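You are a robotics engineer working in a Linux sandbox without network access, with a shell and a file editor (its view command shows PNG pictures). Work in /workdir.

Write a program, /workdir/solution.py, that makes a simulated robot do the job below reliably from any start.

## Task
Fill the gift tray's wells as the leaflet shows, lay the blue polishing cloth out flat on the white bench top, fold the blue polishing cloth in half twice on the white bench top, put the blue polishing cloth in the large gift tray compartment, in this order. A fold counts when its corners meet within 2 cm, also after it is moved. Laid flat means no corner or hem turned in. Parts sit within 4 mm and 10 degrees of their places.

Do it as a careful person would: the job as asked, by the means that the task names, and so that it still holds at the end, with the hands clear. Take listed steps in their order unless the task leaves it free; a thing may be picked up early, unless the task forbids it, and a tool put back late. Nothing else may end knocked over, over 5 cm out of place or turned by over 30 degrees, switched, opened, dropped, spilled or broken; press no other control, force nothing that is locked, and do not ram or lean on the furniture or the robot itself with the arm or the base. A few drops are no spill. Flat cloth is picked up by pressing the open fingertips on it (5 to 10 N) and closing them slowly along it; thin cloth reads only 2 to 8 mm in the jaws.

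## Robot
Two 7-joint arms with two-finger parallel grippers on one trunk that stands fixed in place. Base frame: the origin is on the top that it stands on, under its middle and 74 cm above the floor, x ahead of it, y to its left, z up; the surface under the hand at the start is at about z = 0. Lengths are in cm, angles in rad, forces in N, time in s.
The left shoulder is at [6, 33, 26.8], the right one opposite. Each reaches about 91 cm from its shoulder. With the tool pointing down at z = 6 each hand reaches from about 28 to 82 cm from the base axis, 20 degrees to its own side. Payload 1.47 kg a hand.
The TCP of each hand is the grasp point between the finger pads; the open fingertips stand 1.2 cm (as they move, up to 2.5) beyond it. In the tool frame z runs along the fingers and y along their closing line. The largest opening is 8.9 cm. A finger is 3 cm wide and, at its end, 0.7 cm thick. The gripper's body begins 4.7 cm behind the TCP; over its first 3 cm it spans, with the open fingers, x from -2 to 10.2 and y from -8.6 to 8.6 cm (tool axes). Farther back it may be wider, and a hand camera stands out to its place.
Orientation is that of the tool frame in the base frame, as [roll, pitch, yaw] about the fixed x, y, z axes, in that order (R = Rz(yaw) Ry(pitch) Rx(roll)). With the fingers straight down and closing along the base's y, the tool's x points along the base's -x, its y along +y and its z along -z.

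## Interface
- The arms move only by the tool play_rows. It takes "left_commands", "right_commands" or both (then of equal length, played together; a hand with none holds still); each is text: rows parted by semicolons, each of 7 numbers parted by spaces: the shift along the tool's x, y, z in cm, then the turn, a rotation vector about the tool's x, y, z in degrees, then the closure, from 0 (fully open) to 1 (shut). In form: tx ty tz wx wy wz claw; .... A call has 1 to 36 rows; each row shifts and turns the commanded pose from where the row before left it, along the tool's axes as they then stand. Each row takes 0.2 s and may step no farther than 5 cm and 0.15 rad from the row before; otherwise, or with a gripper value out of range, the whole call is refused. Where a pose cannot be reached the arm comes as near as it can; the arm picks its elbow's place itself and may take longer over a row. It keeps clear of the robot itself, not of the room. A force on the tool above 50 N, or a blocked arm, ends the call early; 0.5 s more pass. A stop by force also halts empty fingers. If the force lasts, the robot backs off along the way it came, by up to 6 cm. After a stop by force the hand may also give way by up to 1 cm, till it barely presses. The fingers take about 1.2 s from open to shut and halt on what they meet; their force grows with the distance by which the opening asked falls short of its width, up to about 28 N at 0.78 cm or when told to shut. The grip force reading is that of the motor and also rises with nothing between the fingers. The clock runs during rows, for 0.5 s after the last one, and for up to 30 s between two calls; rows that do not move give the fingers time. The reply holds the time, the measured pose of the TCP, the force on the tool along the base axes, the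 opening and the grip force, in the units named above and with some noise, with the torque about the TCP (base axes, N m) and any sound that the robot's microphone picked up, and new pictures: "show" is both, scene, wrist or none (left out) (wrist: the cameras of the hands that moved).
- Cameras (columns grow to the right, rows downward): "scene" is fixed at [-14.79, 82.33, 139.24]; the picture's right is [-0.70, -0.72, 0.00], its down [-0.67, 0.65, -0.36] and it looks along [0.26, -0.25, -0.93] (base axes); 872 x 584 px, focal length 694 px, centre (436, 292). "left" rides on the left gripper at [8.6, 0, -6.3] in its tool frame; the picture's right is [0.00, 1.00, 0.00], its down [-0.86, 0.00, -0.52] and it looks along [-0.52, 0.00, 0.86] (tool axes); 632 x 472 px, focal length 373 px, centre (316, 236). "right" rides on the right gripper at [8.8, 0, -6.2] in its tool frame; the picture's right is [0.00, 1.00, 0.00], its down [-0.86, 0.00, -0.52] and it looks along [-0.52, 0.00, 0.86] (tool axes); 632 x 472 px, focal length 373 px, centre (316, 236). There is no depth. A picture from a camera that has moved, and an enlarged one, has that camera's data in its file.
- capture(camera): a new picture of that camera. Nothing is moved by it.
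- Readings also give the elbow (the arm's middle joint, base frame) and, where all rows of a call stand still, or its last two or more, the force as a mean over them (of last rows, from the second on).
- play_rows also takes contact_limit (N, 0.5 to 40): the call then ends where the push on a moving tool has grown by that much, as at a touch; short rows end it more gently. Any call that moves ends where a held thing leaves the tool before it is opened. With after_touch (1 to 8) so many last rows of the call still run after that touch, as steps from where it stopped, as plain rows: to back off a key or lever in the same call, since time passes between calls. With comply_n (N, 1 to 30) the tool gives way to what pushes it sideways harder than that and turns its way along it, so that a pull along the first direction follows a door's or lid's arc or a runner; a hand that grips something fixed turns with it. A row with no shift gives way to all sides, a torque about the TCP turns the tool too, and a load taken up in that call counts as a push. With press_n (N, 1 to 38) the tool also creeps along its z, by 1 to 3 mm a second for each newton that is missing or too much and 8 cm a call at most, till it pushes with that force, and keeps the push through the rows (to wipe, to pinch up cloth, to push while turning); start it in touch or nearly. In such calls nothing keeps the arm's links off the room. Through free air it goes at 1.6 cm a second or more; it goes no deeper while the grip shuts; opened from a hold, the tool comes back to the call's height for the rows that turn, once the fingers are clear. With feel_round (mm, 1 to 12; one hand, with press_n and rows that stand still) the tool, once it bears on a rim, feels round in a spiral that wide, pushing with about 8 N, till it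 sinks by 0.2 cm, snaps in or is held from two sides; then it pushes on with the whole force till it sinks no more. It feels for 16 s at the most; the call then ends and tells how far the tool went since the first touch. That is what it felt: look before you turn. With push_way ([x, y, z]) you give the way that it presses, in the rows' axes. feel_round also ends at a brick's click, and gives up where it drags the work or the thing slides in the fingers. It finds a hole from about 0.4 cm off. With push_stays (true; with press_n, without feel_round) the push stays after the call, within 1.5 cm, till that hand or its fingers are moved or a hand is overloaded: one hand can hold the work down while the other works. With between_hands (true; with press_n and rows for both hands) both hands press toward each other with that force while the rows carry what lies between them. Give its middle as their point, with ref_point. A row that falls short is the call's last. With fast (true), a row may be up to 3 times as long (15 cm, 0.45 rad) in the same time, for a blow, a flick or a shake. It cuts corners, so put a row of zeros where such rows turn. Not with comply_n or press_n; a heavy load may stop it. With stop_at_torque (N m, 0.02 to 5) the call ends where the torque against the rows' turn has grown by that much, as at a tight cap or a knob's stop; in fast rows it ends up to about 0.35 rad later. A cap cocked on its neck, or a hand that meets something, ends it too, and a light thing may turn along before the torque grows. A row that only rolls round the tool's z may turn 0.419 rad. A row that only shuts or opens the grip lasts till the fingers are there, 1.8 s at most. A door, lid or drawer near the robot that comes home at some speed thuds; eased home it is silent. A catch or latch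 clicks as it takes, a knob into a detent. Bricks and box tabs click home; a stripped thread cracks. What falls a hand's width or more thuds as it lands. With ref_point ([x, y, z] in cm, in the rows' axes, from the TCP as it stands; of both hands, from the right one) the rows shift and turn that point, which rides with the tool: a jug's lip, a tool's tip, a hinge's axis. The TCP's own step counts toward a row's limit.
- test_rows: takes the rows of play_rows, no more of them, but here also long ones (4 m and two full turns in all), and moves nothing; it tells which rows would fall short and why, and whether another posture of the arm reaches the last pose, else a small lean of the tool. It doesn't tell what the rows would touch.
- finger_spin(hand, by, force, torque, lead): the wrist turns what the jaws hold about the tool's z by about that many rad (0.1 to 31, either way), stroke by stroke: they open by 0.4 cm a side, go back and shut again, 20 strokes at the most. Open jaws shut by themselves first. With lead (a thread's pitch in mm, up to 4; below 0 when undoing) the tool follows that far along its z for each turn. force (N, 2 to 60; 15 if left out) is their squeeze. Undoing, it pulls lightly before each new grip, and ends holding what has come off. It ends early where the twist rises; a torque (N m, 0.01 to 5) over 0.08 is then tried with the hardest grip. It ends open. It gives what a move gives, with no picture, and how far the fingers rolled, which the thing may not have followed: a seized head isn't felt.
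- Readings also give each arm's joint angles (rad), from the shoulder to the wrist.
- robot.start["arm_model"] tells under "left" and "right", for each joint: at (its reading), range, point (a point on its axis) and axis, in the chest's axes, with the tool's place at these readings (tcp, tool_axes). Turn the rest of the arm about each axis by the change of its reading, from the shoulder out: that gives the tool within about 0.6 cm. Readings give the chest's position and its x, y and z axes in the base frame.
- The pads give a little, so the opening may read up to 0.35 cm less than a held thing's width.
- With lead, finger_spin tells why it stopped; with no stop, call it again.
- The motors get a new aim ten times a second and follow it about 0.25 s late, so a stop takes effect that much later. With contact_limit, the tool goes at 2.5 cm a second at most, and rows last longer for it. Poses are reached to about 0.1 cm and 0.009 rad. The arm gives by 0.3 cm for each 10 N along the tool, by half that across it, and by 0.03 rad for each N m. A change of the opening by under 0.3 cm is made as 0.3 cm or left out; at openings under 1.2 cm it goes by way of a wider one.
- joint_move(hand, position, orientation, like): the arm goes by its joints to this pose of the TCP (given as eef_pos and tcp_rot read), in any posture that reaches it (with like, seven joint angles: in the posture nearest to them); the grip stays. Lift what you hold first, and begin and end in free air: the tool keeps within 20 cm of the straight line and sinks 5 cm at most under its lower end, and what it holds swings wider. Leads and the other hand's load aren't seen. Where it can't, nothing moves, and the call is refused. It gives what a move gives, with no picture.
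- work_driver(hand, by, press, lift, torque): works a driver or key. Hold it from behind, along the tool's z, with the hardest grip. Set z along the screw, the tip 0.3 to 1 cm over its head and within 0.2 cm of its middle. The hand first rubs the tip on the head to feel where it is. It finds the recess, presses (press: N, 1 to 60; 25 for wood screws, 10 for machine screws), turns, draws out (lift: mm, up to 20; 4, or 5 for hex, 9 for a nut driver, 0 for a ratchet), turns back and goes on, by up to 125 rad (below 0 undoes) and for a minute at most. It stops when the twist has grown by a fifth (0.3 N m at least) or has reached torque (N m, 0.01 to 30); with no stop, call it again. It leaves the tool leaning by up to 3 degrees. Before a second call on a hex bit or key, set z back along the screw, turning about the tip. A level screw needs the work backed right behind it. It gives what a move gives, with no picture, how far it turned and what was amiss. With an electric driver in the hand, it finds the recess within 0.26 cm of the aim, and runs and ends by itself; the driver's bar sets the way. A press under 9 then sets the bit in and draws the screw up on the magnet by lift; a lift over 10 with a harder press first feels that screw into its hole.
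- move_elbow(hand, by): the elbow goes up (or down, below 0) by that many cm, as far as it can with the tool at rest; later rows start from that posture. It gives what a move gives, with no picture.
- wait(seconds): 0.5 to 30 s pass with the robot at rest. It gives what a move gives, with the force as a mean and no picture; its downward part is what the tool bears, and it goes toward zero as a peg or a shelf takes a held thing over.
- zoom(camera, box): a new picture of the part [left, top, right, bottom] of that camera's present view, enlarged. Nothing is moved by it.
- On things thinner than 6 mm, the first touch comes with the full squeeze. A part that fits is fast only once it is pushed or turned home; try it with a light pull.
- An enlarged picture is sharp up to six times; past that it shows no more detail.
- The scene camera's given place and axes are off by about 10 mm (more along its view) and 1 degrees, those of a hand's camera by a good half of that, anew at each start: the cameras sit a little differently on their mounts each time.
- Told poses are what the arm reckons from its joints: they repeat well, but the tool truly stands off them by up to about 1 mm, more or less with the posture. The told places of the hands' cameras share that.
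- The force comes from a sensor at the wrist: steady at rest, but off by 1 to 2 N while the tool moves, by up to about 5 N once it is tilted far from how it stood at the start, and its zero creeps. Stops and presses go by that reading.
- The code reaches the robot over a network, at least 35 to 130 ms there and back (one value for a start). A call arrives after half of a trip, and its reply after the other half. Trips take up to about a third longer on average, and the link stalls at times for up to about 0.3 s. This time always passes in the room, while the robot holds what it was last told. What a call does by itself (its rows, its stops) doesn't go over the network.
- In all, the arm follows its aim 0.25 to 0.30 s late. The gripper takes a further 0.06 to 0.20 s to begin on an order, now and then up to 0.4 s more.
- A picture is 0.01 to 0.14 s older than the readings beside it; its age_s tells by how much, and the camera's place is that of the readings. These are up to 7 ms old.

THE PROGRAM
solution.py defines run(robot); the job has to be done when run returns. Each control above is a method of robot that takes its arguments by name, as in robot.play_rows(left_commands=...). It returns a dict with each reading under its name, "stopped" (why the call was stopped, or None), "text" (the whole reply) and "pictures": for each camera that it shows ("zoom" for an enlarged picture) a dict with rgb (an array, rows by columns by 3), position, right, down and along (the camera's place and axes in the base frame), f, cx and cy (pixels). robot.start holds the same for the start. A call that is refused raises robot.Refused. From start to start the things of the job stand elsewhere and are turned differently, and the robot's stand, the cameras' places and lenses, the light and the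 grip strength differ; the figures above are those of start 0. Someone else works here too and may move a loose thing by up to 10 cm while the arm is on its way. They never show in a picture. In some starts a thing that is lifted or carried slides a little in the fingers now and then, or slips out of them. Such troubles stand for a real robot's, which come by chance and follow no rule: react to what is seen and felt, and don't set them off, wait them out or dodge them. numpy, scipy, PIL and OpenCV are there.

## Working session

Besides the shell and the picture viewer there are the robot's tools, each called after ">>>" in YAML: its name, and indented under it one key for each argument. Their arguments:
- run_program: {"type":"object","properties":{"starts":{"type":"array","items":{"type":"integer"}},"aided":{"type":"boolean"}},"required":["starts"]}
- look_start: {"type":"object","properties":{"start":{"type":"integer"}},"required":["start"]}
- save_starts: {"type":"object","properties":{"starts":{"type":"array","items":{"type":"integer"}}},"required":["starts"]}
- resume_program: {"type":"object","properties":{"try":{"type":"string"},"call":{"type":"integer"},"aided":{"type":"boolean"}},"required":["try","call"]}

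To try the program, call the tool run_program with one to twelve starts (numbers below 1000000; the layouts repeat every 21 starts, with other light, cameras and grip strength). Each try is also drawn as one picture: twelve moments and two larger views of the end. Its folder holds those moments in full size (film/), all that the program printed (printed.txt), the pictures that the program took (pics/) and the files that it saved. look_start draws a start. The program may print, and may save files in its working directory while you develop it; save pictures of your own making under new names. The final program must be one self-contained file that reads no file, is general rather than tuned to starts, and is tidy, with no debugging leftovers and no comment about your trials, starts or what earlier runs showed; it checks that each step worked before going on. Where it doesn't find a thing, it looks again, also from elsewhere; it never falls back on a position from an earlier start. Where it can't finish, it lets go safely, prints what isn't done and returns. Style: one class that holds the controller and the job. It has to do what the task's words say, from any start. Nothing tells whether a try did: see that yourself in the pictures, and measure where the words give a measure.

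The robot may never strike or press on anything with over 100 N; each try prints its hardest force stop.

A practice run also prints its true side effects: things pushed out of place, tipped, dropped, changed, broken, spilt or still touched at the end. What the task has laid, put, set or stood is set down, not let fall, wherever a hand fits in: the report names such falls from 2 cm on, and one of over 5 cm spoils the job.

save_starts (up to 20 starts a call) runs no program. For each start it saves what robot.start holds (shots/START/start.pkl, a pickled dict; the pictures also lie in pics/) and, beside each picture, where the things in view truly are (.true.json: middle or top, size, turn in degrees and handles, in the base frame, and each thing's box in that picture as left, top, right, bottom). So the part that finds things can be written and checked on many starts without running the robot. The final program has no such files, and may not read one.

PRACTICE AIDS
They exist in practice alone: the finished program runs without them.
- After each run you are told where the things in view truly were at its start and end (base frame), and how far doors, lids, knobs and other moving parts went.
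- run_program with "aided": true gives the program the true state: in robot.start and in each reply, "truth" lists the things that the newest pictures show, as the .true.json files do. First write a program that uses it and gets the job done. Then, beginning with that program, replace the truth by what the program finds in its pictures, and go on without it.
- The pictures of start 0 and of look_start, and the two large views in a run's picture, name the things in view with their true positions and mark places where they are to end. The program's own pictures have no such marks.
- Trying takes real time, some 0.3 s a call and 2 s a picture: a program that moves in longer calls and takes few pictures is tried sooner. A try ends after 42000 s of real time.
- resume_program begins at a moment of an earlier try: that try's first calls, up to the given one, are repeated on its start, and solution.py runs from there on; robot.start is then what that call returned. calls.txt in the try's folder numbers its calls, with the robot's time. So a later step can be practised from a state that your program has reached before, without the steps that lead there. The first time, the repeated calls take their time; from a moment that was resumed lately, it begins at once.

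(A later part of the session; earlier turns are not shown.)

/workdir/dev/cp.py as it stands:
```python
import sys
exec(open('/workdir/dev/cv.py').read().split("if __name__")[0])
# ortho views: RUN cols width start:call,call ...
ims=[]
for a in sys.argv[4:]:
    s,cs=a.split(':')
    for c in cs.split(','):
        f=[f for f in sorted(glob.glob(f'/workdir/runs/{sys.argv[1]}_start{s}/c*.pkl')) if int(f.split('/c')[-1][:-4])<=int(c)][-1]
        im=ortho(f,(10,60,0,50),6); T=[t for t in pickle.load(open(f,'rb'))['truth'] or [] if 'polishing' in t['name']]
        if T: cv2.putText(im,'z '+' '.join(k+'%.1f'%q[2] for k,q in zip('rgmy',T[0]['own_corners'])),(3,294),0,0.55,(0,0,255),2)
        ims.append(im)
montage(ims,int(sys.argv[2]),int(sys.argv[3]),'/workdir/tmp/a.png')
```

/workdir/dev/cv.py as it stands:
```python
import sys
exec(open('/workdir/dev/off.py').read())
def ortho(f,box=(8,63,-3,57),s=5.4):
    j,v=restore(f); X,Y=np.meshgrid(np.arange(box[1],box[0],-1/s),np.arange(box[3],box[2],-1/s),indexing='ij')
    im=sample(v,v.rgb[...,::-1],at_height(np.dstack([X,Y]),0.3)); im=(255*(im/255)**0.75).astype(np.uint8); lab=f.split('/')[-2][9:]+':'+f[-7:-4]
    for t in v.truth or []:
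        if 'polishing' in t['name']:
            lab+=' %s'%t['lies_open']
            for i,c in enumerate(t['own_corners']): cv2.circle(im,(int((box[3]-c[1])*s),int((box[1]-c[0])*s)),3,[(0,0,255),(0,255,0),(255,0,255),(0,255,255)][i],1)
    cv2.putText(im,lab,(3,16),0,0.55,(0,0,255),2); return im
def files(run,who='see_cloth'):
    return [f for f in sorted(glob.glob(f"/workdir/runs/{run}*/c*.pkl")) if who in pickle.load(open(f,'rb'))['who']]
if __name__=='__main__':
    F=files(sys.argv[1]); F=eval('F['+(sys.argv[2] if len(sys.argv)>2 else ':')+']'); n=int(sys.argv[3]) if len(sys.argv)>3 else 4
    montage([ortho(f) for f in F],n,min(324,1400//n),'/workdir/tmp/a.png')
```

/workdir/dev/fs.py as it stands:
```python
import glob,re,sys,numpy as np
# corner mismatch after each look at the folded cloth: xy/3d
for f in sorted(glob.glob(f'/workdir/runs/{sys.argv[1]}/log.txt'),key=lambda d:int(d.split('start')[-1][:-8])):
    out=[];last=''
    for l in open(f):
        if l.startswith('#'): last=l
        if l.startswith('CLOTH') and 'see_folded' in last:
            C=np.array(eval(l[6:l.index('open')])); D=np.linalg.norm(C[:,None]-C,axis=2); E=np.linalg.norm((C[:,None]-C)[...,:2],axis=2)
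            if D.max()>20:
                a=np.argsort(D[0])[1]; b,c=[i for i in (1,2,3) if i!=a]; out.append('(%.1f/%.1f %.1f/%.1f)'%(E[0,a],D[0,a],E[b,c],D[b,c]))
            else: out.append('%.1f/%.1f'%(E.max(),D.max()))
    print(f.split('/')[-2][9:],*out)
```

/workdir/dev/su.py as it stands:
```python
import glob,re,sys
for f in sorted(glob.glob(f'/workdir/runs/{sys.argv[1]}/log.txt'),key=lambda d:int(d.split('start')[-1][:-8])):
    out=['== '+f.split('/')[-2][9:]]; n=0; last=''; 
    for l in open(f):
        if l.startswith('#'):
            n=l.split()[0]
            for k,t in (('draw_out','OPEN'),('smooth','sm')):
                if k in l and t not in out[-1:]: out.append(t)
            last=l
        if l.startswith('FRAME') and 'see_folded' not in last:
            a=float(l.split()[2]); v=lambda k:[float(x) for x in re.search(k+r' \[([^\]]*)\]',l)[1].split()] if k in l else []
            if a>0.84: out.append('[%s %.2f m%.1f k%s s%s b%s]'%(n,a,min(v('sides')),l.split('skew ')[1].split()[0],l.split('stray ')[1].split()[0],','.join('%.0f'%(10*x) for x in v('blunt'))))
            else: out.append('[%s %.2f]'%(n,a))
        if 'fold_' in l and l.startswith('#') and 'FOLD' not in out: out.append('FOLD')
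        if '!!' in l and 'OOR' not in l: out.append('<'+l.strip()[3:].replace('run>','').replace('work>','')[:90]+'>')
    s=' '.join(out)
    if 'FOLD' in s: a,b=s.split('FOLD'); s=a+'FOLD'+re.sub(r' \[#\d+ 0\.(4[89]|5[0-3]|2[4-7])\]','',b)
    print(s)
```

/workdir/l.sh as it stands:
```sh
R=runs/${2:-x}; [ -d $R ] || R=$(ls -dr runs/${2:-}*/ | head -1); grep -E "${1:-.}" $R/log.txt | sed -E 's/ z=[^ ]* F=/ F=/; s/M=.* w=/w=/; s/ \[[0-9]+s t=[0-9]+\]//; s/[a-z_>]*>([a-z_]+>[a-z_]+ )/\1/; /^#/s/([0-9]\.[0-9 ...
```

>>> run_program:
  starts: [22,25,27,29,31,33,34,36,37,38]
  aided: true

```text
start 22: the program ran to its end; ended at 790 s after 381 calls; force stops 0; side effects: none; picture: runs/081_start22/film.png
truly, at the start (base frame, cm): gift tray middle [14.2, 76.0, 1.1], turned -89.0 degrees; napkin ring middle [31.1, 48.4, 1.4], turned -72.0 degrees; thimble middle [28.2, 27.5, 1.4], turned -91.0 degrees; napkin ring middle [28.0, 58.0, 1.4], turned -84.0 degrees; pill pot middle [35.2, 41.5, 1.6], turned -100.0 degrees; polish phial middle [37.7, 49.7, 2.6], turned -80.0 degrees; brooch mount middle [18.0, 93.5, 1.3], turned -98.0 degrees; blue polishing cloth middle [19.5, 44.7, 1.6], its own corners [[13.7, 49.4, 0.1], [9.6, 43.4, 1.0], [29.2, 41.0, 0.1], [22.7, 53.4, 0.1]], 26% lying open; white bench top top [29.6, 19.2, 0.0], turned -90.0 degrees; large gift tray compartment top [8.0, 75.9, 0.4], turned -89.0 degrees; yellow t-shirt middle [19.9, -7.1, 3.2], its own corners (two of the hem, then the upper outer ends) [[12.0, -7.5, 0.1], [19.2, -6.7, 0.1], [24.8, -16.9, 0.1], [14.4, 0.6, 0.1]], the middle of its top edge [28.3, -9.3, 0.5], 20% lying open
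truly, at the end (base frame, cm): gift tray middle [14.2, 76.0, 1.1], turned -89.0 degrees; napkin ring middle [20.7, 82.6, 1.9], turned -73.0 degrees; thimble middle [20.8, 76.1, 1.9], turned -31.0 degrees; napkin ring middle [21.0, 69.7, 1.9], turned -99.0 degrees; pill pot middle [26.9, 82.7, 2.1], turned 170.0 degrees; polish phial middle [26.9, 76.2, 3.1], turned -79.0 degrees; brooch mount middle [27.1, 69.9, 1.8], turned -89.0 degrees; blue polishing cloth middle [20.6, 48.7, 0.3], its own corners [[36.0, 50.8, 0.5], [35.9, 51.2, 1.0], [8.2, 58.7, 2.0], [8.3, 58.4, 0.9]], 50% lying open; white bench top top [29.6, 19.2, 0.0], turned -90.0 degrees; large gift tray compartment top [8.0, 75.9, 0.4], turned -89.0 degrees; yellow t-shirt middle [19.9, -7.1, 3.2], its own corners (two of the hem, then the upper outer ends) [[12.0, -7.5, 0.1], [19.2, -6.7, 0.1], [24.8, -16.9, 0.1], [14.4, 0.6, 0.1]], the middle of its top edge [28.3, -9.3, 0.5], 20% lying open
FAIL RuntimeError('stopped in row 4 (left hand): the held thing left the tool; the commanded pose is now the measured one')

start 25: the program ran to its end; ended at 737 s after 354 calls; force stops 0; side effects: none; picture: runs/081_start25/film.png
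truly, at the start (base frame, cm): gift tray middle [17.0, 79.8, 1.1], turned -86.0 degrees; napkin ring middle [31.5, 54.1, 1.4], turned -62.0 degrees; thimble middle [26.7, 22.9, 1.4], turned -83.0 degrees; napkin ring middle [27.5, 64.3, 1.4], turned -63.0 degrees; pill pot middle [44.6, 34.2, 1.6], turned -109.0 degrees; polish phial middle [37.8, 55.9, 2.6], turned -105.0 degrees; brooch mount middle [9.8, 95.5, 1.3], turned -82.0 degrees; blue polishing cloth middle [19.5, 44.7, 1.6], its own corners [[13.7, 49.4, 0.1], [9.6, 43.4, 1.0], [29.2, 41.0, 0.1], [22.7, 53.4, 0.1]], 26% lying open; white bench top top [29.6, 19.2, 0.0], turned -90.0 degrees; large gift tray compartment top [10.7, 79.3, 0.4], turned -86.0 degrees; yellow t-shirt middle [19.9, -7.1, 3.2], its own corners (two of the hem, then the upper outer ends) [[12.0, -7.5, 0.1], [19.2, -6.7, 0.1], [24.8, -16.9, 0.1], [14.4, 0.6, 0.1]], the middle of its top edge [28.3, -9.3, 0.5], 20% lying open
truly, at the end (base frame, cm): gift tray middle [17.1, 79.7, 1.1], turned -86.0 degrees; napkin ring middle [24.2, 73.9, 1.9], turned -78.0 degrees; thimble middle [23.6, 80.3, 1.9], turned -22.0 degrees; napkin ring middle [23.2, 86.6, 1.9], turned -78.0 degrees; pill pot middle [29.3, 87.2, 2.1], turned -169.0 degrees; polish phial middle [29.8, 80.7, 3.1], turned -105.0 degrees; brooch mount middle [30.2, 74.3, 1.8], turned -86.0 degrees; blue polishing cloth middle [21.5, 49.2, 0.3], its own corners [[6.8, 56.6, 0.4], [10.0, 56.4, 1.7], [37.7, 53.5, 1.0], [35.7, 53.8, 0.9]], 50% lying open; white bench top top [29.6, 19.2, 0.0], turned -90.0 degrees; large gift tray compartment top [10.8, 79.3, 0.4], turned -86.0 degrees; yellow t-shirt middle [19.9, -7.1, 3.2], its own corners (two of the hem, then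 the upper outer ends) [[12.0, -7.5, 0.1], [19.2, -6.7, 0.1], [24.8, -16.9, 0.1], [14.4, 0.6, 0.1]], the middle of its top edge [28.3, -9.3, 0.5], 20% lying open; leaflet middle [52.6, 62.2, 13.3], turned -88.0 degrees
FAIL RuntimeError('stopped in row 3 (left hand): the held thing left the tool; the commanded pose is now the measured one')

start 27: the program ran to its end; ended at 1271 s after 541 calls; force stops 0; side effects: none; picture: runs/081_start27/film.png
truly, at the start (base frame, cm): gift tray middle [14.4, 67.2, 1.1], turned -78.0 degrees; napkin ring middle [37.0, 52.8, 1.4], turned -93.0 degrees; thimble middle [31.0, 26.9, 1.4], turned -69.0 degrees; napkin ring middle [36.8, 63.3, 1.4], turned -87.0 degrees; pill pot middle [43.8, 41.3, 1.6], turned -58.0 degrees; polish phial middle [31.4, 50.9, 2.6], turned -102.0 degrees; brooch mount middle [2.7, 91.4, 1.3], turned -72.0 degrees; blue polishing cloth middle [19.5, 44.7, 1.6], its own corners [[13.7, 49.4, 0.1], [9.6, 43.4, 1.0], [29.2, 41.0, 0.1], [22.7, 53.4, 0.1]], 26% lying open; white bench top top [29.6, 19.2, 0.0], turned -90.0 degrees; large gift tray compartment top [8.3, 65.9, 0.4], turned -78.0 degrees; yellow t-shirt middle [19.9, -7.1, 3.2], its own corners (two of the hem, then the upper outer ends) [[12.0, -7.5, 0.1], [19.2, -6.7, 0.1], [24.8, -16.9, 0.1], [14.4, 0.6, 0.1]], the middle of its top edge [28.3, -9.3, 0.5], 20% lying open
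truly, at the end (base frame, cm): gift tray middle [14.5, 67.2, 1.1], turned -78.0 degrees; napkin ring middle [19.6, 74.9, 1.9], turned -107.0 degrees; blue polishing cloth middle [37.5, 24.5, 0.6], its own corners [[45.8, 9.0, 0.1], [52.5, 26.0, 0.1], [35.4, 42.1, 0.4], [24.5, 19.2, 0.1]], 72% lying open; white bench top top [29.6, 19.2, 0.0], turned -90.0 degrees; large gift tray compartment top [8.4, 66.0, 0.4], turned -78.0 degrees; yellow t-shirt middle [19.9, -7.1, 3.2], its own corners (two of the hem, then the upper outer ends) [[12.0, -7.5, 0.1], [19.2, -6.7, 0.1], [24.8, -16.9, 0.1], [14.4, 0.6, 0.1]], the middle of its top edge [28.3, -9.3, 0.5], 20% lying open; leaflet middle [51.3, 68.9, 13.3], turned -90.0 degrees
FAIL RuntimeError("the cloth couldn't be laid flat")

start 29: the program ran to its end; ended at 1134 s after 499 calls; force stops 0; side effects: none; picture: runs/081_start29/film.png
truly, at the start (base frame, cm): gift tray middle [14.2, 80.5, 1.1], turned -94.0 degrees; napkin ring middle [25.6, 55.0, 1.4], turned -91.0 degrees; thimble middle [38.7, 29.5, 1.4], turned -56.0 degrees; napkin ring middle [37.0, 64.6, 1.4], turned -52.0 degrees; pill pot middle [31.5, 32.2, 1.6], turned -99.0 degrees; polish phial middle [35.2, 48.3, 2.6], turned -126.0 degrees; brooch mount middle [14.2, 96.0, 1.3], turned -99.0 degrees; blue polishing cloth middle [19.5, 44.7, 1.6], its own corners [[13.6, 49.4, 0.1], [9.6, 43.4, 1.0], [29.2, 41.0, 0.1], [22.7, 53.4, 0.1]], 26% lying open; large gift tray compartment top [7.9, 80.9, 0.4], turned -94.0 degrees
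truly, at the end (base frame, cm): gift tray middle [14.2, 80.5, 1.1], turned -94.0 degrees; napkin ring middle [21.3, 86.4, 1.9], turned -105.0 degrees; thimble middle [20.8, 79.9, 1.9], turned -70.0 degrees; napkin ring middle [20.3, 73.7, 1.9], turned -67.0 degrees; pill pot middle [27.3, 85.8, 2.1], turned -130.0 degrees; polish phial middle [26.9, 79.4, 3.1], turned -126.0 degrees; brooch mount middle [26.4, 73.1, 1.8], turned -95.0 degrees; blue polishing cloth middle [35.8, 24.9, 0.6], its own corners [[30.4, 40.2, 1.0], [49.1, 30.9, 1.5], [37.7, 10.6, 0.3], [22.1, 17.2, 0.1]], 68% lying open; white bench top top [29.6, 19.2, 0.0], turned -90.0 degrees; large gift tray compartment top [8.0, 80.9, 0.4], turned -94.0 degrees; yellow t-shirt middle [19.9, -7.1, 3.2], its own corners (two of the hem, then the upper outer ends) [[12.0, -7.5, 0.1], [19.2, -6.7, 0.1], [24.8, -16.9, 0.1], [14.4, 0.6, 0.1]], the middle of its top edge [28.3, -9.3, 0.5], 20% lying open; leaflet middle [51.9, 72.7, 13.3], turned -87.0 degrees
FAIL RuntimeError("the cloth couldn't be laid flat")

start 31: the program ran to its end; ended at 815 s after 379 calls; force stops 0; side effects: none; picture: runs/081_start31/film.png
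truly, at the start (base frame, cm): gift tray middle [24.9, 80.3, 1.1], turned -89.0 degrees; napkin ring middle [33.2, 41.3, 1.4], turned -97.0 degrees; thimble middle [40.9, 29.3, 1.4], turned -88.0 degrees; napkin ring middle [31.5, 56.0, 1.4], turned -83.0 degrees; pill pot middle [44.9, 37.1, 1.6], turned -89.0 degrees; polish phial middle [38.7, 61.0, 2.6], turned -83.0 degrees; brooch mount middle [12.9, 96.8, 1.3], turned -71.0 degrees; blue polishing cloth middle [19.5, 44.7, 1.6], its own corners [[13.7, 49.4, 0.1], [9.6, 43.4, 1.0], [29.2, 41.0, 0.1], [22.7, 53.4, 0.1]], 26% lying open; white bench top top [29.6, 19.2, 0.0], turned -90.0 degrees; large gift tray compartment top [18.7, 80.2, 0.4], turned -89.0 degrees; yellow t-shirt middle [19.9, -7.1, 3.2], its own corners (two of the hem, then the upper outer ends) [[12.0, -7.5, 0.1], [19.2, -6.7, 0.1], [24.8, -16.9, 0.1], [14.4, 0.6, 0.1]], the middle of its top edge [28.3, -9.3, 0.5], 20% lying open
truly, at the end (base frame, cm): gift tray middle [24.9, 80.2, 1.1], turned -89.0 degrees; napkin ring middle [31.4, 86.7, 1.9], turned -96.0 degrees; thimble middle [31.5, 80.3, 1.9], turned -103.0 degrees; napkin ring middle [31.5, 73.9, 1.9], turned -98.0 degrees; pill pot middle [37.6, 86.6, 2.1], turned -149.0 degrees; polish phial middle [37.6, 80.4, 3.1], turned -83.0 degrees; brooch mount middle [37.7, 74.0, 1.8], turned -90.0 degrees; blue polishing cloth middle [20.6, 49.2, 0.3], its own corners [[36.4, 53.7, 1.5], [35.1, 53.6, 0.9], [6.8, 56.5, 0.1], [8.0, 57.8, 0.8]], 50% lying open; white bench top top [29.6, 19.2, 0.0], turned -90.0 degrees; large gift tray compartment top [18.7, 80.2, 0.4], turned -89.0 degrees; yellow t-shirt middle [19.9, -7.1, 3.2], its own corners (two of the hem, then the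 upper outer ends) [[12.0, -7.5, 0.1], [19.2, -6.7, 0.1], [24.8, -16.9, 0.1], [14.4, 0.6, 0.1]], the middle of its top edge [28.3, -9.3, 0.5], 20% lying open; leaflet middle [53.1, 67.6, 13.3], turned -89.0 degrees
FAIL RuntimeError('stopped in row 3 (left hand): the held thing left the tool; the commanded pose is now the measured one')

start 33: the program ran to its end; ended at 545 s after 272 calls; force stops 0; side effects: none; picture: runs/081_start33/film.png
truly, at the start (base frame, cm): gift tray middle [14.8, 70.1, 1.1], turned -89.0 degrees; napkin ring middle [46.3, 39.4, 1.4], turned -96.0 degrees; thimble middle [34.2, 31.3, 1.4], turned -99.0 degrees; napkin ring middle [29.3, 53.7, 1.4], turned -64.0 degrees; pill pot middle [37.3, 43.7, 1.6], turned -57.0 degrees; polish phial middle [38.7, 61.4, 2.6], turned -96.0 degrees; brooch mount middle [22.2, 87.4, 1.3], turned -58.0 degrees; blue polishing cloth middle [19.5, 44.7, 1.6], its own corners [[13.6, 49.4, 0.1], [9.6, 43.4, 1.0], [29.2, 41.0, 0.1], [22.7, 53.4, 0.1]], 26% lying open; white bench top top [29.6, 19.2, 0.0], turned -90.0 degrees; large gift tray compartment top [8.5, 70.0, 0.4], turned -89.0 degrees; yellow t-shirt middle [19.9, -7.1, 3.2], its own corners (two of the hem, then the upper outer ends) [[12.0, -7.5, 0.1], [19.2, -6.7, 0.1], [24.8, -16.9, 0.1], [14.4, 0.6, 0.1]], the middle of its top edge [28.3, -9.3, 0.5], 20% lying open
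truly, at the end (base frame, cm): gift tray middle [14.8, 70.1, 1.1], turned -89.0 degrees; blue polishing cloth middle [20.6, 48.2, 0.3], its own corners [[36.7, 50.2, 0.7], [36.0, 51.1, 0.3], [8.3, 57.8, 0.7], [8.8, 57.6, 0.1]], 49% lying open; white bench top top [29.6, 19.2, 0.0], turned -90.0 degrees; large gift tray compartment top [8.5, 70.1, 0.4], turned -89.0 degrees; yellow t-shirt middle [19.9, -7.1, 3.2], its own corners (two of the hem, then the upper outer ends) [[12.0, -7.5, 0.1], [19.2, -6.7, 0.1], [24.8, -16.9, 0.1], [14.4, 0.6, 0.1]], the middle of its top edge [28.3, -9.3, 0.5], 20% lying open; leaflet middle [52.6, 72.6, 13.3], turned -91.0 degrees
FAIL RuntimeError('stopped in row 3 (left hand): the held thing left the tool; the commanded pose is now the measured one')

start 34: the program ran to its end; ended at 846 s after 422 calls; force stops 0; side effects: none; picture: runs/081_start34/film.png
truly, at the start (base frame, cm): gift tray middle [22.8, 80.4, 1.1], turned -95.0 degrees; napkin ring middle [29.4, 58.1, 1.4], turned -91.0 degrees; thimble middle [32.0, 25.1, 1.4], turned -76.0 degrees; napkin ring middle [34.8, 64.9, 1.4], turned -70.0 degrees; pill pot middle [42.9, 38.7, 1.6], turned -109.0 degrees; polish phial middle [43.1, 45.4, 2.6], turned -81.0 degrees; brooch mount middle [11.8, 95.6, 1.3], turned -85.0 degrees; blue polishing cloth middle [19.5, 44.7, 1.6], its own corners [[13.6, 49.4, 0.1], [9.6, 43.4, 1.0], [29.2, 41.0, 0.1], [22.7, 53.4, 0.1]], 26% lying open; white bench top top [29.6, 19.2, 0.0], turned -90.0 degrees; large gift tray compartment top [16.6, 80.9, 0.4], turned -95.0 degrees; yellow t-shirt middle [19.9, -7.1, 3.2], its own corners (two of the hem, then the upper outer ends) [[12.0, -7.5,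 0.1], [19.2, -6.7, 0.1], [24.8, -16.9, 0.1], [14.4, 0.6, 0.1]], the middle of its top edge [28.3, -9.3, 0.5], 20% lying open
truly, at the end (base frame, cm): gift tray middle [22.9, 80.5, 1.1], turned -95.0 degrees; napkin ring middle [28.9, 73.6, 1.9], turned -106.0 degrees; thimble middle [29.5, 79.8, 1.9], turned -91.0 degrees; napkin ring middle [30.0, 86.4, 1.9], turned -83.0 degrees; pill pot middle [36.1, 85.8, 2.1], turned 145.0 degrees; polish phial middle [35.6, 79.4, 3.1], turned -82.0 degrees; brooch mount middle [35.0, 73.1, 1.8], turned -5.0 degrees; blue polishing cloth middle [20.2, 48.3, 0.3], its own corners [[36.2, 49.5, 0.8], [8.7, 58.4, 0.5], [8.4, 57.9, 2.1], [35.8, 49.8, 1.8]], 49% lying open; white bench top top [29.6, 19.2, 0.0], turned -90.0 degrees; large gift tray compartment top [16.6, 81.0, 0.4], turned -95.0 degrees; yellow t-shirt middle [19.9, -7.1, 3.2], its own corners (two of the hem, then the upper outer ends) [[12.0, -7.5, 0.1], [19.2, -6.7, 0.1], [24.8, -16.9, 0.1], [14.4, 0.6, 0.1]], the middle of its top edge [28.3, -9.3, 0.5], 20% lying open; leaflet middle [52.1, 73.4, 13.3], turned -92.0 degrees
FAIL RuntimeError('stopped in row 3 (left hand): the held thing left the tool; the commanded pose is now the measured one')

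start 36: the program ran to its end; ended at 621 s after 325 calls; force stops 0; side effects: none; picture: runs/081_start36/film.png
truly, at the start (base frame, cm): gift tray middle [16.4, 70.4, 1.1], turned -87.0 degrees; napkin ring middle [34.5, 51.3, 1.4], turned -61.0 degrees; thimble middle [36.1, 44.8, 1.4], turned -70.0 degrees; napkin ring middle [38.1, 69.9, 1.4], turned -86.0 degrees; pill pot middle [26.1, 32.1, 1.6], turned -68.0 degrees; polish phial middle [37.9, 59.2, 2.6], turned -89.0 degrees; brooch mount middle [9.2, 94.3, 1.3], turned -89.0 degrees; blue polishing cloth middle [19.5, 44.7, 1.6], its own corners [[13.7, 49.4, 0.1], [9.6, 43.4, 1.0], [29.2, 41.0, 0.1], [22.7, 53.4, 0.1]], 26% lying open; white bench top top [29.6, 19.2, 0.0], turned -90.0 degrees; large gift tray compartment top [10.1, 70.1, 0.4], turned -87.0 degrees; yellow t-shirt middle [19.9, -7.1, 3.2], its own corners (two of the hem, then the upper outer ends) [[12.0, -7.5, 0.1], [19.2, -6.7, 0.1], [24.8, -16.9, 0.1], [14.4, 0.6, 0.1]], the middle of its top edge [28.3, -9.3, 0.5], 20% lying open
truly, at the end (base frame, cm): gift tray middle [16.4, 70.4, 1.1], turned -87.0 degrees; blue polishing cloth middle [20.9, 48.3, 0.3], its own corners [[36.5, 51.8, 1.2], [35.6, 52.4, 0.3], [7.1, 56.4, 0.9], [8.7, 56.8, 1.0]], 50% lying open; white bench top top [29.6, 19.2, 0.0], turned -90.0 degrees; large gift tray compartment top [10.1, 70.1, 0.4], turned -87.0 degrees; yellow t-shirt middle [19.9, -7.1, 3.2], its own corners (two of the hem, then the upper outer ends) [[12.0, -7.5, 0.1], [19.2, -6.7, 0.1], [24.8, -16.9, 0.1], [14.4, 0.6, 0.1]], the middle of its top edge [28.3, -9.3, 0.5], 20% lying open; leaflet middle [52.1, 72.1, 13.3], turned -88.0 degrees
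FAIL RuntimeError('stopped in row 4 (left hand): the held thing left the tool; the commanded pose is now the measured one')

start 37: the program ran to its end; ended at 481 s after 256 calls; force stops 0; side effects: none; picture: runs/081_start37/film.png
truly, at the start (base frame, cm): gift tray middle [16.3, 73.0, 1.1], turned -93.0 degrees; thimble middle [35.0, 39.5, 1.4], turned -111.0 degrees; napkin ring middle [25.9, 58.0, 1.4], turned -98.0 degrees; pill pot middle [29.4, 51.1, 1.6], turned -95.0 degrees; polish phial middle [38.1, 60.3, 2.6], turned -76.0 degrees; brooch mount middle [20.4, 88.4, 1.3], turned -129.0 degrees; blue polishing cloth middle [19.5, 44.7, 1.6], its own corners [[13.7, 49.4, 0.1], [9.6, 43.4, 1.0], [29.2, 41.0, 0.1], [22.7, 53.4, 0.1]], 26% lying open; white bench top top [29.6, 19.2, 0.0], turned -90.0 degrees; large gift tray compartment top [10.0, 73.3, 0.4], turned -93.0 degrees; yellow t-shirt middle [19.9, -7.1, 3.2], its own corners (two of the hem, then the upper outer ends) [[12.0, -7.5, 0.1], [19.2, -6.7, 0.1], [24.8, -16.9, 0.1], [14.4, 0.6, 0.1]], the middle of its top edge [28.3, -9.3, 0.5], 20% lying open
truly, at the end (base frame, cm): gift tray middle [16.3, 72.9, 1.1], turned -93.0 degrees; blue polishing cloth middle [20.8, 49.0, 0.3], its own corners [[37.0, 51.4, 0.1], [35.4, 52.4, 0.4], [7.9, 58.5, 0.9], [9.5, 57.1, 0.7]], 49% lying open; white bench top top [29.6, 19.2, 0.0], turned -90.0 degrees; large gift tray compartment top [10.1, 73.3, 0.4], turned -93.0 degrees; yellow t-shirt middle [19.9, -7.1, 3.2], its own corners (two of the hem, then the upper outer ends) [[12.0, -7.5, 0.1], [19.2, -6.7, 0.1], [24.8, -16.9, 0.1], [14.4, 0.6, 0.1]], the middle of its top edge [28.3, -9.3, 0.5], 20% lying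 open; leaflet middle [51.7, 71.3, 13.3], turned -92.0 degrees
FAIL RuntimeError('stopped in row 3 (left hand): the held thing left the tool; the commanded pose is now the measured one')

start 38: the program ran to its end; ended at 1144 s after 499 calls; force stops 0; side effects: none; picture: runs/081_start38/film.png
truly, at the start (base frame, cm): gift tray middle [15.7, 76.9, 1.1], turned -93.0 degrees; napkin ring middle [45.7, 46.1, 1.4], turned -96.0 degrees; thimble middle [33.5, 24.6, 1.4], turned -91.0 degrees; napkin ring middle [30.7, 56.6, 1.4], turned -63.0 degrees; pill pot middle [37.7, 43.9, 1.6], turned -99.0 degrees; polish phial middle [39.3, 59.9, 2.6], turned -77.0 degrees; brooch mount middle [25.5, 94.2, 1.3], turned -112.0 degrees; blue polishing cloth middle [19.5, 44.7, 1.6], its own corners [[13.7, 49.4, 0.1], [9.6, 43.4, 1.0], [29.2, 41.0, 0.1], [22.7, 53.4, 0.1]], 26% lying open; white bench top top [29.6, 19.2, 0.0], turned -90.0 degrees; large gift tray compartment top [9.5, 77.3, 0.4], turned -93.0 degrees; yellow t-shirt middle [19.9, -7.1, 3.2], its own corners (two of the hem, then the upper outer ends) [[12.0, -7.5, 0.1], [19.2, -6.7, 0.1], [24.8, -16.9, 0.1], [14.4, 0.6, 0.1]], the middle of its top edge [28.3, -9.3, 0.5], 20% lying open
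truly, at the end (base frame, cm): gift tray middle [15.7, 76.9, 1.1], turned -93.0 degrees; napkin ring middle [22.1, 70.1, 1.9], turned -55.0 degrees; thimble middle [22.3, 76.6, 1.9], turned -106.0 degrees; napkin ring middle [22.7, 83.0, 1.9], turned -78.0 degrees; pill pot middle [28.7, 82.7, 2.1], turned 171.0 degrees; polish phial middle [28.4, 76.3, 3.1], turned -62.0 degrees; brooch mount middle [28.1, 69.9, 1.8], turned -93.0 degrees; blue polishing cloth middle [34.5, 22.4, 0.2], its own corners [[53.2, 28.7, 0.5], [28.5, 39.3, 0.3], [15.4, 14.9, 0.5], [41.3, 5.4, 0.1]], 95% lying open; white bench top top [29.6, 19.2, 0.0], turned -90.0 degrees; large gift tray compartment top [9.5, 77.2, 0.4], turned -93.0 degrees; yellow t-shirt middle [19.9, -7.1, 3.2], its own corners (two of the hem, then the upper outer ends) [[12.0, -7.5, 0.1], [19.2, -6.7, 0.1], [24.8, -16.9, 0.1], [14.4, 0.6, 0.1]], the middle of its top edge [28.3, -9.3, 0.5], 20% lying open; leaflet middle [52.7, 74.1, 13.3], turned -91.0 degrees
FAIL RuntimeError("the cloth couldn't be laid flat")
```

```bash
cd /workdir; python3 dev/su.py '081_*'; python3 dev/fs.py '081_*'; grep SHORT runs/081_*/log.txt | cut -c10-; sh l.sh '.' 081_start33 | grep -B8 -m1 RAISE; python3 dev/cf.py '081_*' 0:1 370 see_folded 4
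```

```text
== 22 [#185 0.27] OPEN [#230 0.73] [#252 1.01 m27.7 k0.9 s1.1 b10,3,1,6] <RAISE the cloth slipped out of the fingers spread_cloth>lay_again>lay_by_hem>hang> [#271 0.43] OPEN <RAISE no room for the left hand draw_out>bite>touch_down>best_way> <RAISE no room for the left hand draw_out>bite>touch_down>best_way> OPEN <RAISE no room for the right hand open_out>lay_by_hem>lay_edge>stroke>best_way> [#314 0.81] [#335 1.00 m26.8 k0.6 s1.6 b0,6,16,13] [#357 1.01 m27.8 k0.8 s0.8 b1,8,4,7] FOLD <stopped in row 4 (left hand): the held thing left the tool; the commanded pose is now the > <RAISE stopped in row 4 (left hand): the held thing left the tool; the commanded pose is no>
== 25 [#193 0.28] OPEN [#239 0.46] OPEN [#286 0.71] [#308 0.97 m25.6 k2.7 s0.7 b2,5,4,1] [#330 1.05 m28.9 k1.4 s1.3 b13,2,4,2] FOLD <stopped in row 3 (left hand): the held thing left the tool; the commanded pose is now the > <RAISE stopped in row 3 (left hand): the held thing left the tool; the commanded pose is no>
== 27 [#170 0.27] OPEN [#215 0.79] [#237 0.96 m26.9 k0.7 s2.4 b4,6,2,24] [#259 1.00 m27.4 k0.2 s3.7 b37,1,8,8] [#280 0.95 m25.8 k2.1 s0.5 b2,4,2,5] [#302 1.00 m27.0 k0.7 s3.8 b38,1,9,4] OPEN [#347 0.37] OPEN [#393 0.46] OPEN [#438 0.47] OPEN <RAISE no room for the right hand take_trailing_corner>bite>touch_down>best_way> [#459 0.40] OPEN [#505 0.61] [#527 0.92 m25.3 k3.0 s4.3 b7,44,1,26] <RAISE the cloth couldn't be laid flat pack_cloth>spread_cloth>
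== 29 [#171 0.27] OPEN [#216 0.77] [#238 0.96 m25.7 k2.5 s1.9 b3,5,2,6] [#260 0.92 m24.8 k1.9 s1.4 b4,1,6,5] [#282 0.97 m26.3 k1.8 s0.8 b2,5,4,6] [#304 0.94 m25.0 k2.3 s1.8 b4,2,5,4] OPEN [#351 0.86 m23.7 k0.8 s1.3 b13,2,13,13] [#373 0.91 m25.3 k0.2 s1.4 b13,0,2,14] [#395 0.86 m23.1 k0.8 s2.2 b7,7,7,22] [#417 0.95 m25.7 k0.2 s2.0 b1,5,1,10] [#439 0.93 m25.7 k0.4 s1.7 b14,2,9,10] OPEN <RAISE no room for the right hand take_trailing_corner>bite>touch_down>best_way> [#461 0.37] OPEN <RAISE the cloth couldn't be laid flat pack_cloth>spread_cloth>
== 31 [#171 0.28] OPEN [#217 0.64] OPEN [#264 0.53] [#286 0.45] OPEN <RAISE no room for the right hand take_trailing_corner>bite>touch_down>best_way> [#311 0.53] [#333 1.00 m27.3 k1.9 s1.5 b0,4,1,15] [#355 1.03 m28.5 k0.2 s0.8 b8,1,7,6] FOLD <stopped in row 3 (left hand): the held thing left the tool; the commanded pose is now the > <RAISE stopped in row 3 (left hand): the held thing left the tool; the commanded pose is no>
== 33 [#166 0.27] OPEN [#211 0.88 m21.4 k2.2 s1.8 b18,2,4,8] [#233 1.01 m28.1 k1.0 s1.5 b10,7,15,10] [#248 1.01 m28.3 k0.2 s1.2 b12,6,2,7] FOLD <stopped in row 3 (left hand): the held thing left the tool; the commanded pose is now the > <RAISE stopped in row 3 (left hand): the held thing left the tool; the commanded pose is no>
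== 34 [#195 0.27] OPEN <RAISE no room for the right hand take_trailing_corner>bite>touch_down>best_way> [#220 0.42] OPEN [#265 0.87 m20.8 k1.9 s1.9 b9,2,5,19] [#287 0.90 m24.2 k1.3 s0.7 b2,1,3,7] [#309 1.00 m26.5 k1.6 s0.7 b4,4,1,6] [#331 1.03 m27.7 k0.9 s1.4 b9,5,3,6] [#353 0.99 m27.4 k0.3 s0.6 b4,2,1,4] OPEN <RAISE no room for the right hand take_trailing_corner>bite>touch_down>best_way> [#375 0.53] [#397 1.01 m28.0 k0.6 s0.8 b4,3,4,5] FOLD <stopped in row 3 (left hand): the held thing left the tool; the commanded pose is now the > <RAISE stopped in row 3 (left hand): the held thing left the tool; the commanded pose is no>
== 36 [#184 0.27] OPEN [#243 0.93 m23.9 k1.9 s1.4 b14,3,4,11] [#265 1.01 m27.0 k0.6 s1.6 b4,8,1,9] [#287 1.03 m28.7 k1.3 s1.0 b8,6,10,6] [#301 1.03 m28.8 k1.2 s0.9 b9,7,4,5] FOLD <stopped in row 4 (left hand): the held thing left the tool; the commanded pose is now the > <RAISE stopped in row 4 (left hand): the held thing left the tool; the commanded pose is no>
== 37 [#165 0.27] OPEN [#210 0.86 m22.7 k1.7 s3.5 b6,10,8,17] [#232 1.01 m28.2 k1.7 s0.7 b6,6,2,7] FOLD <stopped in row 3 (left hand): the held thing left the tool; the commanded pose is now the > <RAISE stopped in row 3 (left hand): the held thing left the tool; the commanded pose is no>
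== 38 <stopped in row 4 (left hand): the held thing left the tool; the commanded pose is now the > [#190 0.27] OPEN [#235 0.73] [#257 0.90 m25.6 k0.5 s0.8 b4,7,3,3] [#279 0.80] [#301 0.65] [#323 0.70] OPEN [#370 0.48] OPEN [#416 0.83] [#437 0.97 m27.1 k0.3 s1.9 b6,13,4,19] [#459 1.01 m28.4 k0.2 s1.6 b16,4,12,4] [#472 1.01 m28.2 k0.7 s1.5 b15,4,9,4] [#493 1.00 m28.0 k0.1 s1.8 b7,8,4,18] <RAISE the cloth couldn't be laid flat pack_cloth>spread_cloth>
22 (0.2/0.5 0.4/1.0)
25 (3.2/3.4 2.1/2.1)
27
29
31 (1.3/1.4 1.7/1.8)
33 (1.2/1.2 0.4/0.7)
34 (0.5/1.0 0.3/1.6)
36 (1.3/1.5 1.6/1.6)
37 (1.4/1.5 2.2/2.2)
38
start22/log.txt:SHORT c2 -0.0 z0.7 | c1 0.6 z0.6 | c0 0.3 z0.1 | c3 0.3 z0.1
start25/log.txt:SHORT c1 2.6 z1.6 | c2 0.0 z0.7 | c3 0.3 z0.1 | c0 0.3 z0.8
start31/log.txt:SHORT c3 0.8 z0.8 | c0 -0.4 z1.0 | c1 0.7 z0.1 | c2 0.6 z0.2
start33/log.txt:SHORT c2 0.8 z0.1 | c1 0.2 z0.1 | c0 -0.7 z0.1 | c3 0.6 z0.8
start34/log.txt:SHORT c2 0.2 z1.3 | c3 -0.3 z1.5 | c0 0.3 z0.1 | c1 0.5 z0.6
start36/log.txt:SHORT c3 0.9 z0.6 | c0 0.3 z0.4 | c1 0.2 z0.7 | c2 0.1 z0.1
start37/log.txt:SHORT c2 0.7 z1.0 | c1 0.3 z0.1 | c0 -0.1 z0.7 | c3 0.3 z0.5
CLOTH [[33.3, 9.3, 0.7], [34.3, 9.9, 0.3], [45.4, 35.3, 0.7], [45.2, 34.9, 0.1]] open 0.5 top 1.5
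#268 travel>move l [ 32.2 57.9 24.0 -134.9 -0.1 -0.0] F=[ 0.7 -0.3 -0.1] w=8.87
FRAME area 0.51 mid [33.56 25.51] h -114 sides [14.36 29.15 14.09 29.05] skew 1.5 stray 1.0 blunt [0.95 0.28 0.29 0.47]
#269 travel>move l [ 36.4 32.5 4.5 156.3 -0.0 -0.0] F=[ 0.4 -0.3 0.1] w=5.0
#270 slide>lower l [ 36.4 32.5 2.4 156.3 -0.0 -0.0] F=[ 0.4 -0.4 1.2] w=5.0
#271 slide_to_edge>slide l [ 13.1 50.5 2.6 -90.4 -0.2 18.9] F=[ 3.7 -1.9 13.5] w=5.17
#272 lift_off>steer l [ 13.1 50.3 3.8 -90. 6.0 21.5] F=[0.3 0. 0.4] w=5.0
 !! stopped in row 3 (left hand): the held thing left the tool; the commanded pose is now the measured one
 !! RAISE stopped in row 3 (left hand): the held thing left the tool; the commanded pose is now the measured one slide_to_edge>slide>lift_off>steer>follow
```

View /workdir/tmp/a.png

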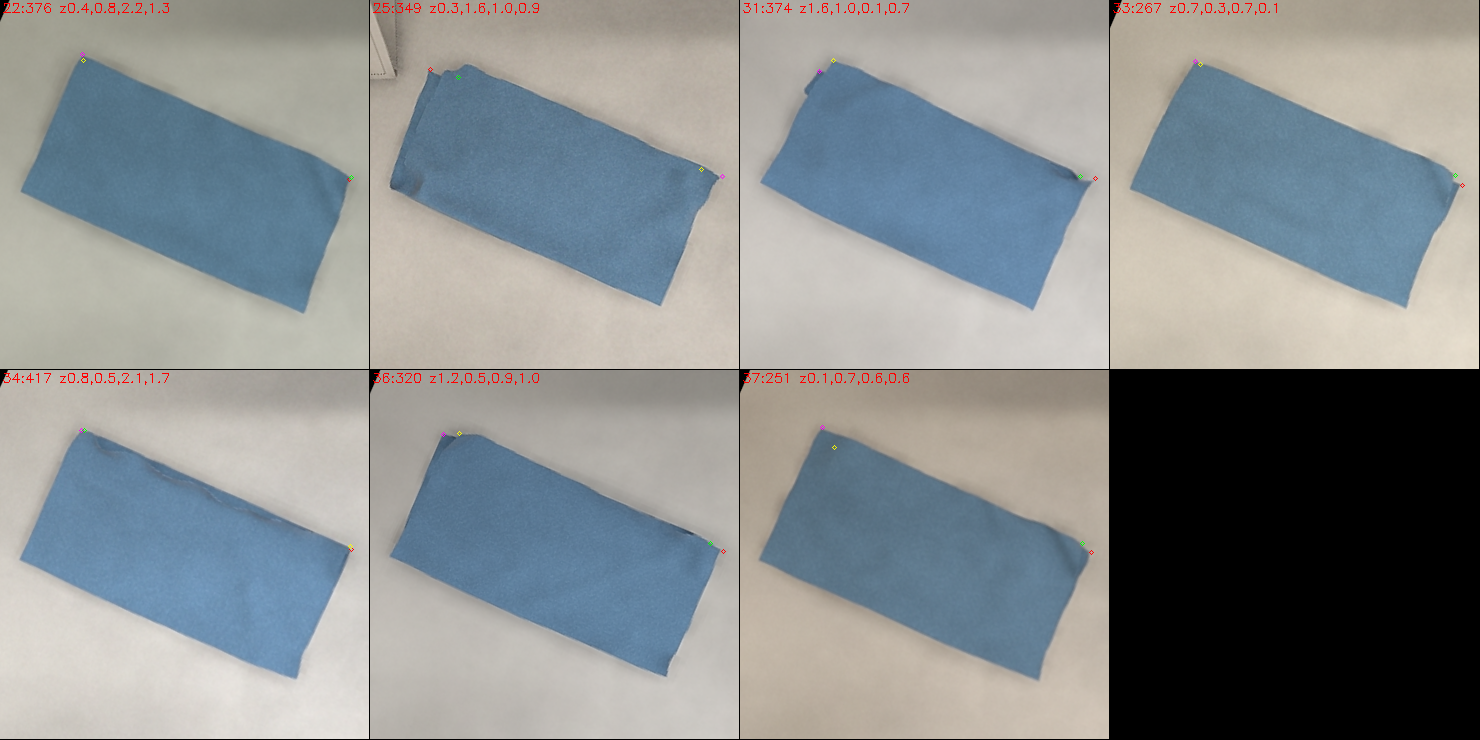

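```bash
cd /workdir && python3 dev/cp.py 081 5 310 27:215,237,259,280,302 29:216,238,260,282,304,351,373,395,417,439 38:235,257,279,301,323 34:265,287,309,331,353
```

```text
(no output)
```

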